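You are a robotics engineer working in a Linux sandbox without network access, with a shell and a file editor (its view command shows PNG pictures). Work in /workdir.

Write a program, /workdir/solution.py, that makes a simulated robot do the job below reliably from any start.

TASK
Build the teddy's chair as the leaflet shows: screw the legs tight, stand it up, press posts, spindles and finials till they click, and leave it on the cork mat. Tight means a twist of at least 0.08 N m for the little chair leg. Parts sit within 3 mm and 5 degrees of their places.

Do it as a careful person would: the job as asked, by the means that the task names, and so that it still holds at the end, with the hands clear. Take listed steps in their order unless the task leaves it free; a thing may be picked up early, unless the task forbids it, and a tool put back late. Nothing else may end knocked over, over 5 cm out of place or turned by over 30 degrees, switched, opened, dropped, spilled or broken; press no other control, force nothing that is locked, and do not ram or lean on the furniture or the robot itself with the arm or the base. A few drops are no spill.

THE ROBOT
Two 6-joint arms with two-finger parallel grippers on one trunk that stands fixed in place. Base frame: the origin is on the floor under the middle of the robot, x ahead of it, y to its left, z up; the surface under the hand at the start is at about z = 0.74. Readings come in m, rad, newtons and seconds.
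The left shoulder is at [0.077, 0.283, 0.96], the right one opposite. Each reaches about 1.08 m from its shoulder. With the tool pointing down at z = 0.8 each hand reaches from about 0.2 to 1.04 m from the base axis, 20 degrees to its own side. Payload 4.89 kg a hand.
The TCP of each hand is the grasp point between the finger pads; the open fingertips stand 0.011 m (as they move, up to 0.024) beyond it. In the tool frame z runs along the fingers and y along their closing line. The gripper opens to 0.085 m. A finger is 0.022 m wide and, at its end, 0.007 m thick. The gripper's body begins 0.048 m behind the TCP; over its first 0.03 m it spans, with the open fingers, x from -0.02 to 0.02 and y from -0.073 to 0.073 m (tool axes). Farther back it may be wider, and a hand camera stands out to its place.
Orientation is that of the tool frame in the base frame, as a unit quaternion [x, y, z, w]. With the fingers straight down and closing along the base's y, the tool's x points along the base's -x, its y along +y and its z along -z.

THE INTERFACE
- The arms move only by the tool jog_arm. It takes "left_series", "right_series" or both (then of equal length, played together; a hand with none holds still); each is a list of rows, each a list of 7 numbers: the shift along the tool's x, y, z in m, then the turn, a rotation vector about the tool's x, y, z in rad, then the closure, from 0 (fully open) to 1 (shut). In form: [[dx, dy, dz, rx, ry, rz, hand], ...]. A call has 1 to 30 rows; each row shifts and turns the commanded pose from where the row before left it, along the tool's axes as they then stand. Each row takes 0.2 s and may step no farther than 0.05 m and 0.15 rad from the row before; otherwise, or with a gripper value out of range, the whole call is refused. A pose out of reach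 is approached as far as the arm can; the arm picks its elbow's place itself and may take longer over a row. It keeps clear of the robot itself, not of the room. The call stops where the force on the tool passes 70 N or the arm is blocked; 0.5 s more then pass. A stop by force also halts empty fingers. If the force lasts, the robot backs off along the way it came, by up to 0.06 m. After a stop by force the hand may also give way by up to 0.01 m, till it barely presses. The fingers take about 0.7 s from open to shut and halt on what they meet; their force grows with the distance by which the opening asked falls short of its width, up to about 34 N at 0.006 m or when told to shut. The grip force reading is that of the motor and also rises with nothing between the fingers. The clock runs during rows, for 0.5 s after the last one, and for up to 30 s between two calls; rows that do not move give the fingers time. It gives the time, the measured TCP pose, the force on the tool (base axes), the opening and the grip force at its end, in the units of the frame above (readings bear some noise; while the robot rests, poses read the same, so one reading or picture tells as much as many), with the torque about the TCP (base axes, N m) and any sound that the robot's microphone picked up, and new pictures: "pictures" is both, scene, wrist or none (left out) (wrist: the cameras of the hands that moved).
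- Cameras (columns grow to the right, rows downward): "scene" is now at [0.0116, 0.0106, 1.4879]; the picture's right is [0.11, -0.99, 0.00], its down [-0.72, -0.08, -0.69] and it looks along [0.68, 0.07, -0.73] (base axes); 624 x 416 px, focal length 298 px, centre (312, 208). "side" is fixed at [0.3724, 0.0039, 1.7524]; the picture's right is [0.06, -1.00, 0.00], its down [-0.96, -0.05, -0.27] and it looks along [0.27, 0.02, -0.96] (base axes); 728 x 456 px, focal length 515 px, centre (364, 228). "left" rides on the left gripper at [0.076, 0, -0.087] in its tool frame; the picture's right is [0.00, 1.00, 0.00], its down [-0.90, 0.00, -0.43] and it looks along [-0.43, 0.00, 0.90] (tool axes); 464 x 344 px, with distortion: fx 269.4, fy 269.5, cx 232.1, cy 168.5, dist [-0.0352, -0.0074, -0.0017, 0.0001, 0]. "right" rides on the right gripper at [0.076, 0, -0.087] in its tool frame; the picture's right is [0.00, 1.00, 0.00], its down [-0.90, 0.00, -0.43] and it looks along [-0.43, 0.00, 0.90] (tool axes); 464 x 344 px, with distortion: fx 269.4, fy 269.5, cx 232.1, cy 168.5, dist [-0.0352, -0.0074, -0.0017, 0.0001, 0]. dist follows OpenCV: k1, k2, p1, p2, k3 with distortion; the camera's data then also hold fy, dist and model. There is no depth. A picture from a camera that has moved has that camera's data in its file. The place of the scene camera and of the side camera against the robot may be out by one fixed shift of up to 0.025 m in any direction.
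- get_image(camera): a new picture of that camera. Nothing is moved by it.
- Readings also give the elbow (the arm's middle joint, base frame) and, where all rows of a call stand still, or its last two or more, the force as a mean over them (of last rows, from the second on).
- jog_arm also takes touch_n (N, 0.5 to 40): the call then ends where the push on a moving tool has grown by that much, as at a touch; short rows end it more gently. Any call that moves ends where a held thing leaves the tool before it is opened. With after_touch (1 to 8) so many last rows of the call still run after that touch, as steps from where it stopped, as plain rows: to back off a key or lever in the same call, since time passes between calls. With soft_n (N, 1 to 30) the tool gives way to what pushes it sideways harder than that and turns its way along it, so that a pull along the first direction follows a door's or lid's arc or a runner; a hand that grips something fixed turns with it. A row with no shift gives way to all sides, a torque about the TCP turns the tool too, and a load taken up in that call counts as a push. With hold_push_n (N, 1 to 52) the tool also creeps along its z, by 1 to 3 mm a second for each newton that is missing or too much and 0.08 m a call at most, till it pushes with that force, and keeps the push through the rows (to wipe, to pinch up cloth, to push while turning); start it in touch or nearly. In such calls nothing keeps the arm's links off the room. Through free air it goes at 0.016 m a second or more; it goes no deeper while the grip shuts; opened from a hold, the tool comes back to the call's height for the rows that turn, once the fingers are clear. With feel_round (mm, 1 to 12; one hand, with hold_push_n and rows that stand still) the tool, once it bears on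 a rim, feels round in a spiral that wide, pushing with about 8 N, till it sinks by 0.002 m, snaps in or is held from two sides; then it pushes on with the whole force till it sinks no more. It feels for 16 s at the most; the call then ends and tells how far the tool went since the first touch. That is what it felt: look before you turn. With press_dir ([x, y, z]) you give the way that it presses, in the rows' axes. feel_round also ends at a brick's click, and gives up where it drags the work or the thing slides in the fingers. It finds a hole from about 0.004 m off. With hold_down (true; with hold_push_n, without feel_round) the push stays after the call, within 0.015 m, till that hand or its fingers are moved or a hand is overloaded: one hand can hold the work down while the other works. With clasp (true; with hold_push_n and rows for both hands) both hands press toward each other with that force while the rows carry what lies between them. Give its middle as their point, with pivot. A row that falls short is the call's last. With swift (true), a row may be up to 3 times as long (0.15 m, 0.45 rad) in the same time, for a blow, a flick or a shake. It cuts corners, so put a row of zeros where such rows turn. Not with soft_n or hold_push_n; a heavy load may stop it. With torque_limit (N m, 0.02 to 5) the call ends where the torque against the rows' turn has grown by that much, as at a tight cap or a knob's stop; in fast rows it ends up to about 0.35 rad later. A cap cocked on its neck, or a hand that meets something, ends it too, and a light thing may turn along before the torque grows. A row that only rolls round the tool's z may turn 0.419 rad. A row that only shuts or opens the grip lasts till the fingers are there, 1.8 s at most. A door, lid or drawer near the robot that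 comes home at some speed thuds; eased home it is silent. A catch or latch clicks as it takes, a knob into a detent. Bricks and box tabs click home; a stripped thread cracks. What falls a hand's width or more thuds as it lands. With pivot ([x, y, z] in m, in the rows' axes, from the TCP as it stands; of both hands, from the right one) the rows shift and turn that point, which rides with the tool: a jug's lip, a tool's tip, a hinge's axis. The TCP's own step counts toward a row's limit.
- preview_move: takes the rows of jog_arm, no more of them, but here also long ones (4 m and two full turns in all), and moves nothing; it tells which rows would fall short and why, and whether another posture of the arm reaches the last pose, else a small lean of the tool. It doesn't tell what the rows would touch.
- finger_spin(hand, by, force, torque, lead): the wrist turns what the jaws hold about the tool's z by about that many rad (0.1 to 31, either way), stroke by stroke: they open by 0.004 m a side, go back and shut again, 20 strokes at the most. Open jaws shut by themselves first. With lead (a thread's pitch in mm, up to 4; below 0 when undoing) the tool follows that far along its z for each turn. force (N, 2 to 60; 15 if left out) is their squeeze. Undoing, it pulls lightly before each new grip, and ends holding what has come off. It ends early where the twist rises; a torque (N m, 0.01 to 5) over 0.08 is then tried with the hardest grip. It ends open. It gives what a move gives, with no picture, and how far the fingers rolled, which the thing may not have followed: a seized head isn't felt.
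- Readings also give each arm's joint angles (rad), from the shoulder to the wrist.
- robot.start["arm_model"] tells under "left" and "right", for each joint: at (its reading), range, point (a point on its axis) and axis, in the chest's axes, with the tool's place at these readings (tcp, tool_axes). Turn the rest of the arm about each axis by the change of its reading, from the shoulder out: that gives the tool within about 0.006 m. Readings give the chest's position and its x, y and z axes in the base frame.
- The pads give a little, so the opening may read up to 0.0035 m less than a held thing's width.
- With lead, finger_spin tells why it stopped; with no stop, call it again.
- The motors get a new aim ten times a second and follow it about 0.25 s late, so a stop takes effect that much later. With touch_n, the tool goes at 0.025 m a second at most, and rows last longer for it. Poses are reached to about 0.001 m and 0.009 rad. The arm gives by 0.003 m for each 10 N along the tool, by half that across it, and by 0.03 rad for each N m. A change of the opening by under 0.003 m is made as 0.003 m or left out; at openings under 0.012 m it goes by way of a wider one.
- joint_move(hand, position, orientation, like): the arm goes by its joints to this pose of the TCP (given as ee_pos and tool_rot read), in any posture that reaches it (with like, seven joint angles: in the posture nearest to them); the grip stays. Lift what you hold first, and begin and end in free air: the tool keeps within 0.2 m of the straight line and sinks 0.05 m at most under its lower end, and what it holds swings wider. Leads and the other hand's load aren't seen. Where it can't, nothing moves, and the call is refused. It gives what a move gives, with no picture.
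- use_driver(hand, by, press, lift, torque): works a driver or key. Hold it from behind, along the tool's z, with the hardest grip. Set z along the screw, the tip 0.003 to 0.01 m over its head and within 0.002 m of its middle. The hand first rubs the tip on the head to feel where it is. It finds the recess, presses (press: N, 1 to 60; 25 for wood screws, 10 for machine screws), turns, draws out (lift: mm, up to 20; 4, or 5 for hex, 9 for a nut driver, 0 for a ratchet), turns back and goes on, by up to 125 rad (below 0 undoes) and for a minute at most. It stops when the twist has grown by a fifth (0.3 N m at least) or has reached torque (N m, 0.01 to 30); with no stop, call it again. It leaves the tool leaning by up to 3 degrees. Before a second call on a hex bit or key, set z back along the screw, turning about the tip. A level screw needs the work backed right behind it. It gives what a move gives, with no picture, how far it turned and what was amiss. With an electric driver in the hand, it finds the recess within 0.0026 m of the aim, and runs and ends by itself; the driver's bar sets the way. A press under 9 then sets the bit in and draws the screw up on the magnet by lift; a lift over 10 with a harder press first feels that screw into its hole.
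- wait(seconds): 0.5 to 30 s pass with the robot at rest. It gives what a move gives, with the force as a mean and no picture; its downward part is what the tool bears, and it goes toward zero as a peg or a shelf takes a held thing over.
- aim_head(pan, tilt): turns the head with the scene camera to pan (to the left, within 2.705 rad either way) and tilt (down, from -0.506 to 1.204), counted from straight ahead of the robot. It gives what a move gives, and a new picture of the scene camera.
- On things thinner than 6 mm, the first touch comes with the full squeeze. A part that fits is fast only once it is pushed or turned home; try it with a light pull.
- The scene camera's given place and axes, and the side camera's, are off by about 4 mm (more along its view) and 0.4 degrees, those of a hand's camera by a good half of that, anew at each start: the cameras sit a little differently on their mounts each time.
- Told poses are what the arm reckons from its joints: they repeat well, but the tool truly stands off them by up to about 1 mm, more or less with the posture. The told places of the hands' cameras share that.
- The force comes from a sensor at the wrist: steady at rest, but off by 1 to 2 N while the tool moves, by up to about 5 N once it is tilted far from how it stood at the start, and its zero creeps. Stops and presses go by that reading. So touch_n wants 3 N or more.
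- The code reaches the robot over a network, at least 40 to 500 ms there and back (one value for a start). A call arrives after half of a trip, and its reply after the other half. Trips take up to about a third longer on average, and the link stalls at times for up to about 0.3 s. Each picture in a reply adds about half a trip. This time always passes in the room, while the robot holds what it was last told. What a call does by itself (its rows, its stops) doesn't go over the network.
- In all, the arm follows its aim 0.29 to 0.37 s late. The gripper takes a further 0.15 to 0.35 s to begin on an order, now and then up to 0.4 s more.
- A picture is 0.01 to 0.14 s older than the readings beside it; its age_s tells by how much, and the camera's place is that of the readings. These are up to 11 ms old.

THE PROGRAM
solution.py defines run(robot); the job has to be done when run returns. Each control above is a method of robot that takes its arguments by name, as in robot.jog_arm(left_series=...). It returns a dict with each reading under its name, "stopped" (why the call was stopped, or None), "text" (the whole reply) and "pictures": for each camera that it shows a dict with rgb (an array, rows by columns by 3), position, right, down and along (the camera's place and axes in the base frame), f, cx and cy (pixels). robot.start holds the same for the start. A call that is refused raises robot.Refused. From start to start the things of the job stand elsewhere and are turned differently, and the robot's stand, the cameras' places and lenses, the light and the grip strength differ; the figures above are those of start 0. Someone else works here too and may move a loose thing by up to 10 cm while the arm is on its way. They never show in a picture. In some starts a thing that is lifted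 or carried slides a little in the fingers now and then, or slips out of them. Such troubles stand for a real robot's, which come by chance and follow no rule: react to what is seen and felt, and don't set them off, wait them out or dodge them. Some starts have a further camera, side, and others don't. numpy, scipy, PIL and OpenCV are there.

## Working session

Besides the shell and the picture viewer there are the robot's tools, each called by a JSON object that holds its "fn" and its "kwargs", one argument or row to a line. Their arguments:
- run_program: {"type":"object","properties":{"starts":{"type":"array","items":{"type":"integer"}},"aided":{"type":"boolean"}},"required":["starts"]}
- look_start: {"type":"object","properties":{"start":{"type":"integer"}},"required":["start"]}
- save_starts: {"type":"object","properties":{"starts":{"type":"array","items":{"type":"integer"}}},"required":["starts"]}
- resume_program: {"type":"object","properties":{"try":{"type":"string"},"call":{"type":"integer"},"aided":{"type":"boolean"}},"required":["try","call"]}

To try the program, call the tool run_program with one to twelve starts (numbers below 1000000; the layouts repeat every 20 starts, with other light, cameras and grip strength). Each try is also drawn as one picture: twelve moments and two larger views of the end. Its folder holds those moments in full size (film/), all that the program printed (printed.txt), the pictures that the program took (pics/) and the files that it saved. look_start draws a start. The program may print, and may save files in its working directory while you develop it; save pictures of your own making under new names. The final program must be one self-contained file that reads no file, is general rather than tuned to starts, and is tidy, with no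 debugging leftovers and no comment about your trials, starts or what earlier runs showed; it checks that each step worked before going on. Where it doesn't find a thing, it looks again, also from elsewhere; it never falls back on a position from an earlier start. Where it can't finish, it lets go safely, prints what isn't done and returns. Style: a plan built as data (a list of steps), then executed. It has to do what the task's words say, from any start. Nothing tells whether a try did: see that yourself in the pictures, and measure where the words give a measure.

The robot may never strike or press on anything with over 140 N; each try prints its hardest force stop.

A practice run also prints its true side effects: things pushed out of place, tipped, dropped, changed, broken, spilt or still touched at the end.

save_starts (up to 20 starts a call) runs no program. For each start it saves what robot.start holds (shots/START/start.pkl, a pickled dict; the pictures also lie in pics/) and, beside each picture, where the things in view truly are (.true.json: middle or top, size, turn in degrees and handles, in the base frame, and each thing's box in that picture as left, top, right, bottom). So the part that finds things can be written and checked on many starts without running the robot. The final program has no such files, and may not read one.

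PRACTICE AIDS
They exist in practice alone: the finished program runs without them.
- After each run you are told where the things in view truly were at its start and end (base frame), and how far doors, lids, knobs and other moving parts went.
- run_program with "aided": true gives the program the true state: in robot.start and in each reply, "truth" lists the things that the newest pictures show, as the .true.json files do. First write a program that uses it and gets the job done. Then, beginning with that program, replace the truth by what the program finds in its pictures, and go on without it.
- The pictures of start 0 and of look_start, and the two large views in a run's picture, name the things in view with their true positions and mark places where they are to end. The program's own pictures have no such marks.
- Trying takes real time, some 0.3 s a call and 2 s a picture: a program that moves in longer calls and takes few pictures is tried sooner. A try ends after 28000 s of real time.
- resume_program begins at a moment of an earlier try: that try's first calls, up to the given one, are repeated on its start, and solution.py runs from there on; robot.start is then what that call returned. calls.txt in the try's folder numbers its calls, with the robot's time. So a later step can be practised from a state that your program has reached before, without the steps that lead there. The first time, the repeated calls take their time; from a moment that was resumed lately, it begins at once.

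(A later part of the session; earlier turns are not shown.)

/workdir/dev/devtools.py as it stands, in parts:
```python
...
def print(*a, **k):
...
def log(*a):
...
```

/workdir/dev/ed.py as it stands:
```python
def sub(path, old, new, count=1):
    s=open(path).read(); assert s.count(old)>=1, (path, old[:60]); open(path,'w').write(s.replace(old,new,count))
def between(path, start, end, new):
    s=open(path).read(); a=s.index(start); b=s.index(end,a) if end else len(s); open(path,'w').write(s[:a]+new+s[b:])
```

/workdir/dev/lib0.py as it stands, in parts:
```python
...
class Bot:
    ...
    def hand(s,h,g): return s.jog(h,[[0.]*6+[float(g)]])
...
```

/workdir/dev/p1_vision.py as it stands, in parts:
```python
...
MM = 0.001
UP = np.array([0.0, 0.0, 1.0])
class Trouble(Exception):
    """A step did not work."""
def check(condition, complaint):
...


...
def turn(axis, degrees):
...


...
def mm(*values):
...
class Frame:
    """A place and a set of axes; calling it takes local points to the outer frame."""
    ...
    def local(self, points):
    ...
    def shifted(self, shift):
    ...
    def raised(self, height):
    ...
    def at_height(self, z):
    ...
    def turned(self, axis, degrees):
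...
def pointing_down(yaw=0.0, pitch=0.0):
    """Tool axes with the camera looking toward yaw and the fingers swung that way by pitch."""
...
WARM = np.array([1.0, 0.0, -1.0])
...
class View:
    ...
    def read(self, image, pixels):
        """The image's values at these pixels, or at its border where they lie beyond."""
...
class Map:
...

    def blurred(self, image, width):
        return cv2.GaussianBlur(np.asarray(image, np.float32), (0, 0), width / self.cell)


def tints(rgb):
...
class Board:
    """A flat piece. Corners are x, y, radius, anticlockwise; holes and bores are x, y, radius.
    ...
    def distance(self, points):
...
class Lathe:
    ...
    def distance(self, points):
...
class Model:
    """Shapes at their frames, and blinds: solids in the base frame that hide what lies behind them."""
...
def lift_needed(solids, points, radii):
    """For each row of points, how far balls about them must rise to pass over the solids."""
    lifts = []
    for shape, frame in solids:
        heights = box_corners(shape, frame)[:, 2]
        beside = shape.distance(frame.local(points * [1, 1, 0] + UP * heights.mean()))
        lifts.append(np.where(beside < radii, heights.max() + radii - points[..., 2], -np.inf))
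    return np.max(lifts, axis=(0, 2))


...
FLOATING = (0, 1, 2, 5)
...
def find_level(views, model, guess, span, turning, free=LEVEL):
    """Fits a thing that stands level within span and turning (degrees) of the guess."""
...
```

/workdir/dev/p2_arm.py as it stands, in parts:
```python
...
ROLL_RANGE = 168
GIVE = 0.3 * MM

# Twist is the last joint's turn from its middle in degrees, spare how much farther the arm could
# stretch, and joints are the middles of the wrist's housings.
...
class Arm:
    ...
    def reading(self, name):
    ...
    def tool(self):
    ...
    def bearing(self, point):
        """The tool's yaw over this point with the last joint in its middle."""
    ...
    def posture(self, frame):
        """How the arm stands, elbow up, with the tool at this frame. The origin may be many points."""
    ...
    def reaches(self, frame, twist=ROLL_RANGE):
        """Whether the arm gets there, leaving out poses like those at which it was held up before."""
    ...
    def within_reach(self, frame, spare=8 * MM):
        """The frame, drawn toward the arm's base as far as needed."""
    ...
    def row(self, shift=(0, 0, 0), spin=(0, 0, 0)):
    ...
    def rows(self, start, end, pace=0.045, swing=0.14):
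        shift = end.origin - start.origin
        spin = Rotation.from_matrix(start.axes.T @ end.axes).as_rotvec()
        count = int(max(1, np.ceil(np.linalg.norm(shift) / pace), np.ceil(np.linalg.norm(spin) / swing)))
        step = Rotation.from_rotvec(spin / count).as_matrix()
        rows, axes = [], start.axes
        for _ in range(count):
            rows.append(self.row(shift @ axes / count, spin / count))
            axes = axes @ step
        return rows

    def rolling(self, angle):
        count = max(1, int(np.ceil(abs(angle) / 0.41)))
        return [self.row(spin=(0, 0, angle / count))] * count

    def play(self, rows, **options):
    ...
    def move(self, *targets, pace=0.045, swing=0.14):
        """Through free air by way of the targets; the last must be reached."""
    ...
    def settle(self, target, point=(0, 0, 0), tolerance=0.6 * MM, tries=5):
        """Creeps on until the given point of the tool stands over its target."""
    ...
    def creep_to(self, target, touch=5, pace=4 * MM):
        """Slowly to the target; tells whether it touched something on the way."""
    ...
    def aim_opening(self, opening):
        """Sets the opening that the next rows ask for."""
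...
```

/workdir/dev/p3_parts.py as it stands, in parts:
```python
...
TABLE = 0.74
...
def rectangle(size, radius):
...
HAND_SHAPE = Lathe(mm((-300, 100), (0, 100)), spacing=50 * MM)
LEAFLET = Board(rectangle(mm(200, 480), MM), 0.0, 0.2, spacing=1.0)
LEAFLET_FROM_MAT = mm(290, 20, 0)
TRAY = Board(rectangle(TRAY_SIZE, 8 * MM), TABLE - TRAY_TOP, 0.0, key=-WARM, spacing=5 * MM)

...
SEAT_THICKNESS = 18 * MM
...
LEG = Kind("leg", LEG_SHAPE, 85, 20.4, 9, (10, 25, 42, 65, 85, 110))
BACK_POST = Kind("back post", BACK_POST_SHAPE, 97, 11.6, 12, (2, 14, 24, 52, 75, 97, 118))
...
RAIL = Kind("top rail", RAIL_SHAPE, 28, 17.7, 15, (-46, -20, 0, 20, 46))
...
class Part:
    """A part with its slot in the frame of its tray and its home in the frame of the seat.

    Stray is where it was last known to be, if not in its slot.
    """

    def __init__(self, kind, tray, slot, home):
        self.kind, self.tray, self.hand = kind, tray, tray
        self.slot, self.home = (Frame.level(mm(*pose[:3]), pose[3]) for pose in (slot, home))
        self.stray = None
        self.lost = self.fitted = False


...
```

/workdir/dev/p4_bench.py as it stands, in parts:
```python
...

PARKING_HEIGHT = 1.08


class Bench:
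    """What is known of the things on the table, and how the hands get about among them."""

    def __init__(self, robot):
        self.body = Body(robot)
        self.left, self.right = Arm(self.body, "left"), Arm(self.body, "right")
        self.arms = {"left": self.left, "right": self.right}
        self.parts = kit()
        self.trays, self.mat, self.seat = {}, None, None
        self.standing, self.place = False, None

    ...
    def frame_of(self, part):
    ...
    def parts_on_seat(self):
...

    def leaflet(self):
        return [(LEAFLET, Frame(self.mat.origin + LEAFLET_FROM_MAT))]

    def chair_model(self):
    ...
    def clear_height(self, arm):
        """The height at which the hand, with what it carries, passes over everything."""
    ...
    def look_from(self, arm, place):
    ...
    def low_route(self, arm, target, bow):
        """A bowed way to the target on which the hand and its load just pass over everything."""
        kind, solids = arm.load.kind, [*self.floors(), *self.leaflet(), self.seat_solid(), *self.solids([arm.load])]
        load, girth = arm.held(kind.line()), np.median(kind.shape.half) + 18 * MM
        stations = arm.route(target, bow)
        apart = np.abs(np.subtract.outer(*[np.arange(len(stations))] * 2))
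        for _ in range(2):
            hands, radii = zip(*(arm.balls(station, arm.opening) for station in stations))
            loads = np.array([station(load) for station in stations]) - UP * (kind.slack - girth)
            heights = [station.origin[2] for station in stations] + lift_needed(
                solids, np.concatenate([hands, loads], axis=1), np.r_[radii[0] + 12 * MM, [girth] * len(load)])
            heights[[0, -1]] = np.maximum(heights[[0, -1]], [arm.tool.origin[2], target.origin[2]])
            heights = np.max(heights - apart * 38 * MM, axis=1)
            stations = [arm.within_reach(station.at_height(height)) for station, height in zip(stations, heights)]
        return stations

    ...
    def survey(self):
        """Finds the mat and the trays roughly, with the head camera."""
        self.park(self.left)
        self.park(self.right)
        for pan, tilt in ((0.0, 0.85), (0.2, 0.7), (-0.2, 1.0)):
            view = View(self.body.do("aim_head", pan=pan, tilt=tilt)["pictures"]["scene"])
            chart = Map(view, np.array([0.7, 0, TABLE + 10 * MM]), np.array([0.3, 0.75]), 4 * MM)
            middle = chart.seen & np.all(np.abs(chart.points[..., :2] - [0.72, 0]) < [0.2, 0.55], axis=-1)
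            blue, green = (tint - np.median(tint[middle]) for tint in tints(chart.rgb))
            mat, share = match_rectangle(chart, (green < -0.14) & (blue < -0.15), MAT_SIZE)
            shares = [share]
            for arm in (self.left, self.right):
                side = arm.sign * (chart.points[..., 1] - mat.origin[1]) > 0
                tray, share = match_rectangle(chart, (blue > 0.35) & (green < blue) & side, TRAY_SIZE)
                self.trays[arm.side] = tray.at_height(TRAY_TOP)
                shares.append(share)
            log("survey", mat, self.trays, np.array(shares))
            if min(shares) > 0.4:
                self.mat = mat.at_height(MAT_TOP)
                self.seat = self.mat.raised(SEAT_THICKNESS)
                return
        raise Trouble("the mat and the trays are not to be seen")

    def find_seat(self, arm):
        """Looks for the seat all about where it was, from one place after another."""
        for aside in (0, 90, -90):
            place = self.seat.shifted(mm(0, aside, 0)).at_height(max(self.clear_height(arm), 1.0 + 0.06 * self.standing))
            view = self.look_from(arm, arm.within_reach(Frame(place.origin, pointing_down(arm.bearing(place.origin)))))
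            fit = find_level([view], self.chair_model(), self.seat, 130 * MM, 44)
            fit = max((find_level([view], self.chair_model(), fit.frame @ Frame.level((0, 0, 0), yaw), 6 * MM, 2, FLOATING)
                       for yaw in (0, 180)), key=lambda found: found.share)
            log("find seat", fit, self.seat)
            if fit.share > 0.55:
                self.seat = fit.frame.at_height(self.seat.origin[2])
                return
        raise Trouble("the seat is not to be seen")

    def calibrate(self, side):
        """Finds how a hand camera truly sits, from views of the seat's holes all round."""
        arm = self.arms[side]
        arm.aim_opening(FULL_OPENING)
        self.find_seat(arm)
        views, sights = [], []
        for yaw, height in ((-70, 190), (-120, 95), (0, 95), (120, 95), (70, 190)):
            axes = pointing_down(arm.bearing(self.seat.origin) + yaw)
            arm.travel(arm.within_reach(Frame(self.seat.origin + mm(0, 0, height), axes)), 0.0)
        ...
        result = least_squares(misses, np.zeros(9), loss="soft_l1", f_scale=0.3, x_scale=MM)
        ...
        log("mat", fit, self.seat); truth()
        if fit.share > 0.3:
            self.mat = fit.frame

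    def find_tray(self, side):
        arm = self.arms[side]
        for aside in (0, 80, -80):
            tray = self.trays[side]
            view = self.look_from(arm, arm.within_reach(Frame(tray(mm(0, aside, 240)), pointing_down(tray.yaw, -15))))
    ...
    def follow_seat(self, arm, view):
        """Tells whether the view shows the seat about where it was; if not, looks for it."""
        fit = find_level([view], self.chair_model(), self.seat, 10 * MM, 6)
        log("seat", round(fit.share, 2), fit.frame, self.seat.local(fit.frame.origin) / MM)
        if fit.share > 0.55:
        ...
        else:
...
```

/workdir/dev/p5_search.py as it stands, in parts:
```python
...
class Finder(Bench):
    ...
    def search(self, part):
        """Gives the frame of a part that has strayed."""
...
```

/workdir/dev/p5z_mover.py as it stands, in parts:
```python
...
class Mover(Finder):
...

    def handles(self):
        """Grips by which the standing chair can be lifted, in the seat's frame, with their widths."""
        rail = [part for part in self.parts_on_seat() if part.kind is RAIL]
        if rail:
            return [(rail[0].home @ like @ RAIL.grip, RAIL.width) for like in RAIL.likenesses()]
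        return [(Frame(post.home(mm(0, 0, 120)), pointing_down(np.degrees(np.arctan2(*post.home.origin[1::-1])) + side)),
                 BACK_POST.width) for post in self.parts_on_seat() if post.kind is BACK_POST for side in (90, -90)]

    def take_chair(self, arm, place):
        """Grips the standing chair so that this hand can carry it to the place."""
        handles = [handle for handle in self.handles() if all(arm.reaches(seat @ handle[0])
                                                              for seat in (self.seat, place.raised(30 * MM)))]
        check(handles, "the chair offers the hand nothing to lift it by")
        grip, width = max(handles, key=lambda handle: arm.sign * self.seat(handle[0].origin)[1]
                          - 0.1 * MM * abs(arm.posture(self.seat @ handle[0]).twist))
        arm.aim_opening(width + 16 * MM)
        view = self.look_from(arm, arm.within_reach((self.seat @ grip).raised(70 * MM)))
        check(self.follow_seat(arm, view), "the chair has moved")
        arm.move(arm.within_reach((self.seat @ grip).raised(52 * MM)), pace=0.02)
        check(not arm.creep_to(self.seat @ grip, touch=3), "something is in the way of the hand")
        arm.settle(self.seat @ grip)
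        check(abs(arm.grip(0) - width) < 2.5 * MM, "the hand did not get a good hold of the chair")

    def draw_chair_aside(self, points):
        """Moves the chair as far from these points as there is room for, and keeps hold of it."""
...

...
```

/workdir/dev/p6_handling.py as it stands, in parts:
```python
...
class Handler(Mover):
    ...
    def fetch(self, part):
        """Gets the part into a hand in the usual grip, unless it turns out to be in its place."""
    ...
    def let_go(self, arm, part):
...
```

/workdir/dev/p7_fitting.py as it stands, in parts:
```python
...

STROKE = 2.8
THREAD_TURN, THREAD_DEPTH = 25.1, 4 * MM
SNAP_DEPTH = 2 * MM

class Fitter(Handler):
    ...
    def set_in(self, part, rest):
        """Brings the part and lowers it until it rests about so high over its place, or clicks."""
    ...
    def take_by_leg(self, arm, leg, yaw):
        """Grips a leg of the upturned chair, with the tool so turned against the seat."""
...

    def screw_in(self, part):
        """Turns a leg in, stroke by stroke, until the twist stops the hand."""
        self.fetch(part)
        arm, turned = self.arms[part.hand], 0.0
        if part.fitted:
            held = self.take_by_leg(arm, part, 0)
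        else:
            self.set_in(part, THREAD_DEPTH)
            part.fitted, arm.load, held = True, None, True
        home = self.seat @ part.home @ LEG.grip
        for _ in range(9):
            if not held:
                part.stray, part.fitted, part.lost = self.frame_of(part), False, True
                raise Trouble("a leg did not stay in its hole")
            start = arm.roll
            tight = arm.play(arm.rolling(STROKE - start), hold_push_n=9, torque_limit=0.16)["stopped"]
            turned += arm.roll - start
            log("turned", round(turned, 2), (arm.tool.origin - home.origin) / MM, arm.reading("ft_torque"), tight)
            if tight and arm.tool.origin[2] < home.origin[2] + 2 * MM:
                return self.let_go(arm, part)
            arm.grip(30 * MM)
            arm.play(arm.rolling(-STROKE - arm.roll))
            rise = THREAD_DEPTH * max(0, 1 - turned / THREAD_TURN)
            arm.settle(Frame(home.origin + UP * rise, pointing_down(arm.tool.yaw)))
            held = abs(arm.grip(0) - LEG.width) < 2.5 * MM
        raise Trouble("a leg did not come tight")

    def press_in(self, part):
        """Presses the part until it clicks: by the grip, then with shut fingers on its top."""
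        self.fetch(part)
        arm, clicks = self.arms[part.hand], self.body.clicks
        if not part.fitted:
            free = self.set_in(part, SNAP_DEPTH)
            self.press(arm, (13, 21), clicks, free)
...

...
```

```bash
cd /workdir && cp -r dev dev_bak_023 && cat > tmp/e1.py <<'E'
exec(open('dev/ed.py').read())
P1,P2,P3,P4,P4Z,P5,P5Z,P6,P7,P8=[f'dev/{n}.py' for n in 'p1_vision p2_arm p3_parts p4_bench p4z_scan p5_search p5z_mover p6_handling p7_fitting p8_job'.split()]
sub(P1,'''
    def blurred(self, image, width):
        return cv2.GaussianBlur(np.asarray(image, np.float32), (0, 0), width / self.cell)
''','')
sub(P1,'''        beside = shape.distance(frame.local(points * [1, 1, 0] + UP * heights.mean()))
''','''        levels = [heights.mean()] if frame.tilt < 5 else np.linspace(heights.min(), heights.max(), 5)
        beside = np.min([shape.distance(frame.local(points * [1, 1, 0] + UP * level)) for level in levels], axis=0)
''')
# leaflet
sub(P3,'''LEAFLET = Board(rectangle(mm(200, 480), MM), 0.0, 0.2, spacing=1.0)
LEAFLET_FROM_MAT = mm(290, 20, 0)
''','''LEAFLET = Board(rectangle(mm(297, 420), MM), -2 * MM, 0.0, key=-WARM, spacing=8 * MM)
LEAFLET_SLANT = Frame(UP * 2 * MM, turn("y", -61.5)) @ Frame(mm(148.5, 0, 0))
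LEAFLET_MODEL = Model([(LEAFLET, LEAFLET_SLANT)])
''')
sub(P4,'''        self.trays, self.mat, self.seat = {}, None, None
''','''        self.trays, self.mat, self.seat, self.leaflet = {}, None, None, None
''')
sub(P4,'''    def leaflet(self):
        return [(LEAFLET, Frame(self.mat.origin + LEAFLET_FROM_MAT))]
''','''    def backdrop(self):
        return [(LEAFLET, self.leaflet @ LEAFLET_SLANT)]
''')
import re
for p in (P4,P5,P5Z,P6):
    s=open(p).read(); open(p,'w').write(s.replace('self.leaflet()','self.backdrop()'))
sub(P4,'''                self.seat = self.mat.raised(SEAT_THICKNESS)
''','''                self.seat = self.mat.raised(SEAT_THICKNESS)
                behind = Frame(mat.origin + mm(250, 60, 0)).at_height(TABLE)
                self.leaflet = find_level([view], LEAFLET_MODEL, behind, 150 * MM, 24).frame
''')
sub(P4,'''        if fit.share > 0.3:
            self.mat = fit.frame
''','''        if fit.share > 0.3:
            self.mat = fit.frame
        fit = find_level(views, LEAFLET_MODEL, self.leaflet, 60 * MM, 4)
        log("leaflet", fit, self.leaflet)
        if fit.share > 0.3:
            self.leaflet = fit.frame
''')
# descents
sub(P2,'''        count = int(max(1, np.ceil(np.linalg.norm(shift) / pace), np.ceil(np.linalg.norm(spin) / swing)))
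''','''        count = int(np.ceil(max(1, np.linalg.norm(shift) / pace, -shift[2] / SINKING_PACE, np.linalg.norm(spin) / swing)))
''')
sub(P2,'GIVE = 0.3 * MM\n','GIVE = 0.3 * MM\nSINKING_PACE = 22 * MM\n')
sub(P2,'''    def rolling(self, angle):
        count = max(1, int(np.ceil(abs(angle) / 0.41)))
        return [self.row(spin=(0, 0, angle / count))] * count
''','''    def rolling(self, angle, pace=0.41):
        count = int(np.ceil(abs(angle) / pace))
        return [self.row(spin=(0, 0, angle / count)) for _ in range(count)]
''')
# tightening
sub(P7,'''STROKE = 2.8
THREAD_TURN, THREAD_DEPTH = 25.1, 4 * MM
''','''STROKE, SLOW_STROKE = 2.8, 1.3
THREAD_TURN, FREE_TURN, THREAD_DEPTH = 25.1, 24.3, 4 * MM
TIGHT_TWIST = 0.13
''')
between(P7,'    def screw_in(self, part):','    def press_in(self, part):','''    def screw_in(self, part):
        """Turns a leg in, stroke by stroke and the last of it slowly, until the twist stops the hand."""
        self.fetch(part)
        arm = self.arms[part.hand]
        if part.fitted:
            held = self.take_by_leg(arm, part, 0)
        else:
            self.set_in(part, THREAD_DEPTH)
            part.fitted, part.turned, arm.load, held = True, 0.0, None, True
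        home = self.seat @ part.home @ LEG.grip
        for _ in range(10):
            if not held:
                part.stray, part.fitted, part.lost = self.frame_of(part), False, True
                raise Trouble("a leg did not stay in its hole")
            start = arm.roll
            fast = np.clip(FREE_TURN - part.turned, 0, abs(STROKE - start))
            slow = min(abs(STROKE - start) - fast, SLOW_STROKE)
            stopped = arm.play(arm.rolling(fast) + arm.rolling(slow, 0.08), hold_push_n=9,
                               torque_limit=TIGHT_TWIST)["stopped"]
            part.turned += arm.roll - start
            log("turned", round(part.turned, 2), (arm.tool.origin - home.origin) / MM, arm.reading("ft_torque"), stopped)
            if stopped and arm.tool.origin[2] < home.origin[2] + 2 * MM:
                if part.turned > FREE_TURN + 0.5 or not fast:
                    return self.let_go(arm, part)
                part.turned = max(part.turned, FREE_TURN)
            arm.grip(30 * MM)
            arm.play([arm.row()] + arm.rolling(-STROKE - arm.roll))
            rise = THREAD_DEPTH * max(0, 1 - part.turned / THREAD_TURN)
            arm.settle(Frame(home.origin + UP * rise, pointing_down(arm.tool.yaw)))
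            held = abs(arm.grip(0) - LEG.width) < 2.5 * MM
        raise Trouble("a leg did not come tight")

''')
sub(P3,'''    Stray is where it was last known to be, if not in its slot.
''','''    Stray is where it was last known to be, if not in its slot, and turned how far it is screwed in.
''')
sub(P3,'        self.stray = None\n','        self.stray, self.turned = None, 0.0\n')
# handles
between(P5Z,'    def handles(self):','    def take_chair(','''    def handles(self):
        """Grips on the back posts, in the seat's frame, by which the chair can be lifted until the rail is on."""
        posts = [part for part in self.parts_on_seat() if part.kind is BACK_POST]
        if any(part.kind is RAIL for part in self.parts_on_seat()):
            return []
        return [Frame(post.home(mm(0, 0, 120)), pointing_down(np.degrees(np.arctan2(*post.home.origin[1::-1])) + side))
                for post in posts for side in (90, -90)]

''')
between(P5Z,'    def take_chair(','    def draw_chair_aside(','''    def take_chair(self, arm, place):
        """Grips the standing chair so that this hand can carry it to the place."""
        grips = [grip for grip in self.handles() if arm.reaches(self.seat @ grip) and arm.reaches(place.raised(30 * MM) @ grip)]
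        check(grips, "the chair offers the hand nothing to lift it by")
        grip = max(grips, key=lambda grip: arm.sign * self.seat(grip.origin)[1]
                   - 0.1 * MM * abs(arm.posture(self.seat @ grip).twist))
        arm.aim_opening(BACK_POST.width + 16 * MM)
        view = self.look_from(arm, arm.within_reach((self.seat @ grip).raised(70 * MM)))
        check(self.follow_seat(arm, view), "the chair has moved")
        arm.move(arm.within_reach((self.seat @ grip).raised(52 * MM)), pace=0.02)
        check(not arm.creep_to(self.seat @ grip, touch=3), "something is in the way of the hand")
        arm.settle(self.seat @ grip)
        check(abs(arm.grip(0) - BACK_POST.width) < 2.5 * MM, "the hand did not get a good hold of the chair")

''')
# find_seat
between(P4,'    def find_seat(self, arm):','    def calibrate(','''    def find_seat(self, arm):
        """Looks for the seat all about where it was, however it is turned, from one place after another."""
        model = self.chair_model()
        for aside in (0, 90, -90):
            place = self.seat.shifted(mm(0, aside, 0)).at_height(max(self.clear_height(arm), 1.0 + 0.06 * self.standing))
            view = self.look_from(arm, arm.within_reach(Frame(place.origin, pointing_down(arm.bearing(place.origin)))))
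            for yaw in (0, 90, -90):
                rough = find_level([view], model, self.seat.turned("z", yaw), 130 * MM, 46).frame
                fit = max((find_level([view], model, rough.turned("z", flip), 6 * MM, 2, FLOATING) for flip in (0, 180)),
                          key=lambda found: found.share)
                log("find seat", fit, self.seat)
                if shows_seat(fit):
                    self.seat = fit.frame.at_height(self.seat.origin[2])
                    return
        raise Trouble("the seat is not to be seen")

''')
sub(P4,'''        if fit.share > 0.55:
            self.seat = fit.frame
        else:
            self.find_seat(arm)
        return fit.share > 0.55
''','''        if shows_seat(fit):
            self.seat = fit.frame
        else:
            self.find_seat(arm)
        return shows_seat(fit)
''')
sub(P4,'''        log("seat", round(fit.share, 2), fit.frame,''','''        log("seat", round(fit.share, 2), round(fit.shares[0], 2), fit.frame,''')
sub(P4,'''PARKING_HEIGHT = 1.08

''','''PARKING_HEIGHT = 1.08


def shows_seat(fit):
    """Whether a fit of the chair is good, both as a whole and along the seat's rim."""
    return min(fit.share, fit.shares[0]) > 0.45 and fit.share + fit.shares[0] > 1.15

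''')
E
python3 tmp/e1.py && cat > tmp/f1.py <<'E'
import re,glob,numpy as np
R=[]
for d in glob.glob('runs/023_start*')+glob.glob('runs/019_start*'):
    for l in open(d+'/log.txt'):
        m=re.search(r'find seat.*?share=([\d.]+), shares=array\(\[([\d.]+)',l)
        if m and (float(m[1])<0.7 or float(m[2])<0.7): R.append((round(float(m[1]),2),float(m[2]),d[5:]))
print(sorted(r for r in R if r[2]!='023_start31')); print(sorted(r[:2] for r in R if r[2]=='023_start31')[-12:])
E
python3 tmp/f1.py; grep -h " seat 0\.[56]" runs/023_*/log.txt | wc -l;  grep -h " seat [01]\." runs/023_*/log.txt | wc -l
```

```text
[(0.61, 0.92, '019_start15'), (0.62, 0.48, '019_start12'), (0.67, 0.52, '019_start13'), (0.7, 0.78, '023_start32'), (0.71, 0.55, '019_start10'), (0.81, 0.68, '023_start27')]
[(0.5, 0.36), (0.5, 0.4), (0.5, 0.4), (0.5, 0.6), (0.51, 0.3), (0.51, 0.4), (0.52, 0.4), (0.53, 0.29), (0.55, 0.42), (0.55, 0.57), (0.56, 0.66), (0.57, 0.41)]
8
190
```

```bash
cd /workdir; ls; wc -l dev/p*.py dev/devtools.py; cat dev/build.sh; bash dev/build.sh ""; python3 dev/lint.py
```

```text
__pycache__
dev
dev_bak_022
dev_bak_023
pics
runs
shots
solution.py
start0
tmp
   508 dev/p1_vision.py
   290 dev/p2_arm.py
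   176 dev/p3_parts.py
   224 dev/p4_bench.py
   174 dev/p4z_scan.py
   122 dev/p5_search.py
    87 dev/p5z_mover.py
   367 dev/p6_handling.py
   222 dev/p7_fitting.py
   203 dev/p8_job.py
    14 dev/profs.py
     8 dev/profs2.py
   144 dev/devtools.py
  2539 total
#!/bin/bash
# build.sh [statefile] [tail.py]
cd /workdir
{ cat dev/p[0-9]*.py dev/devtools.py; if [ -n "$1" ]; then echo "STATE = $(cat $1)"; else echo "STATE = None"; fi; [ -n "$2" ] && cat $2; } > solution.py
python3 -m py_compile solution.py && echo built
built
unknown attributes set()
```

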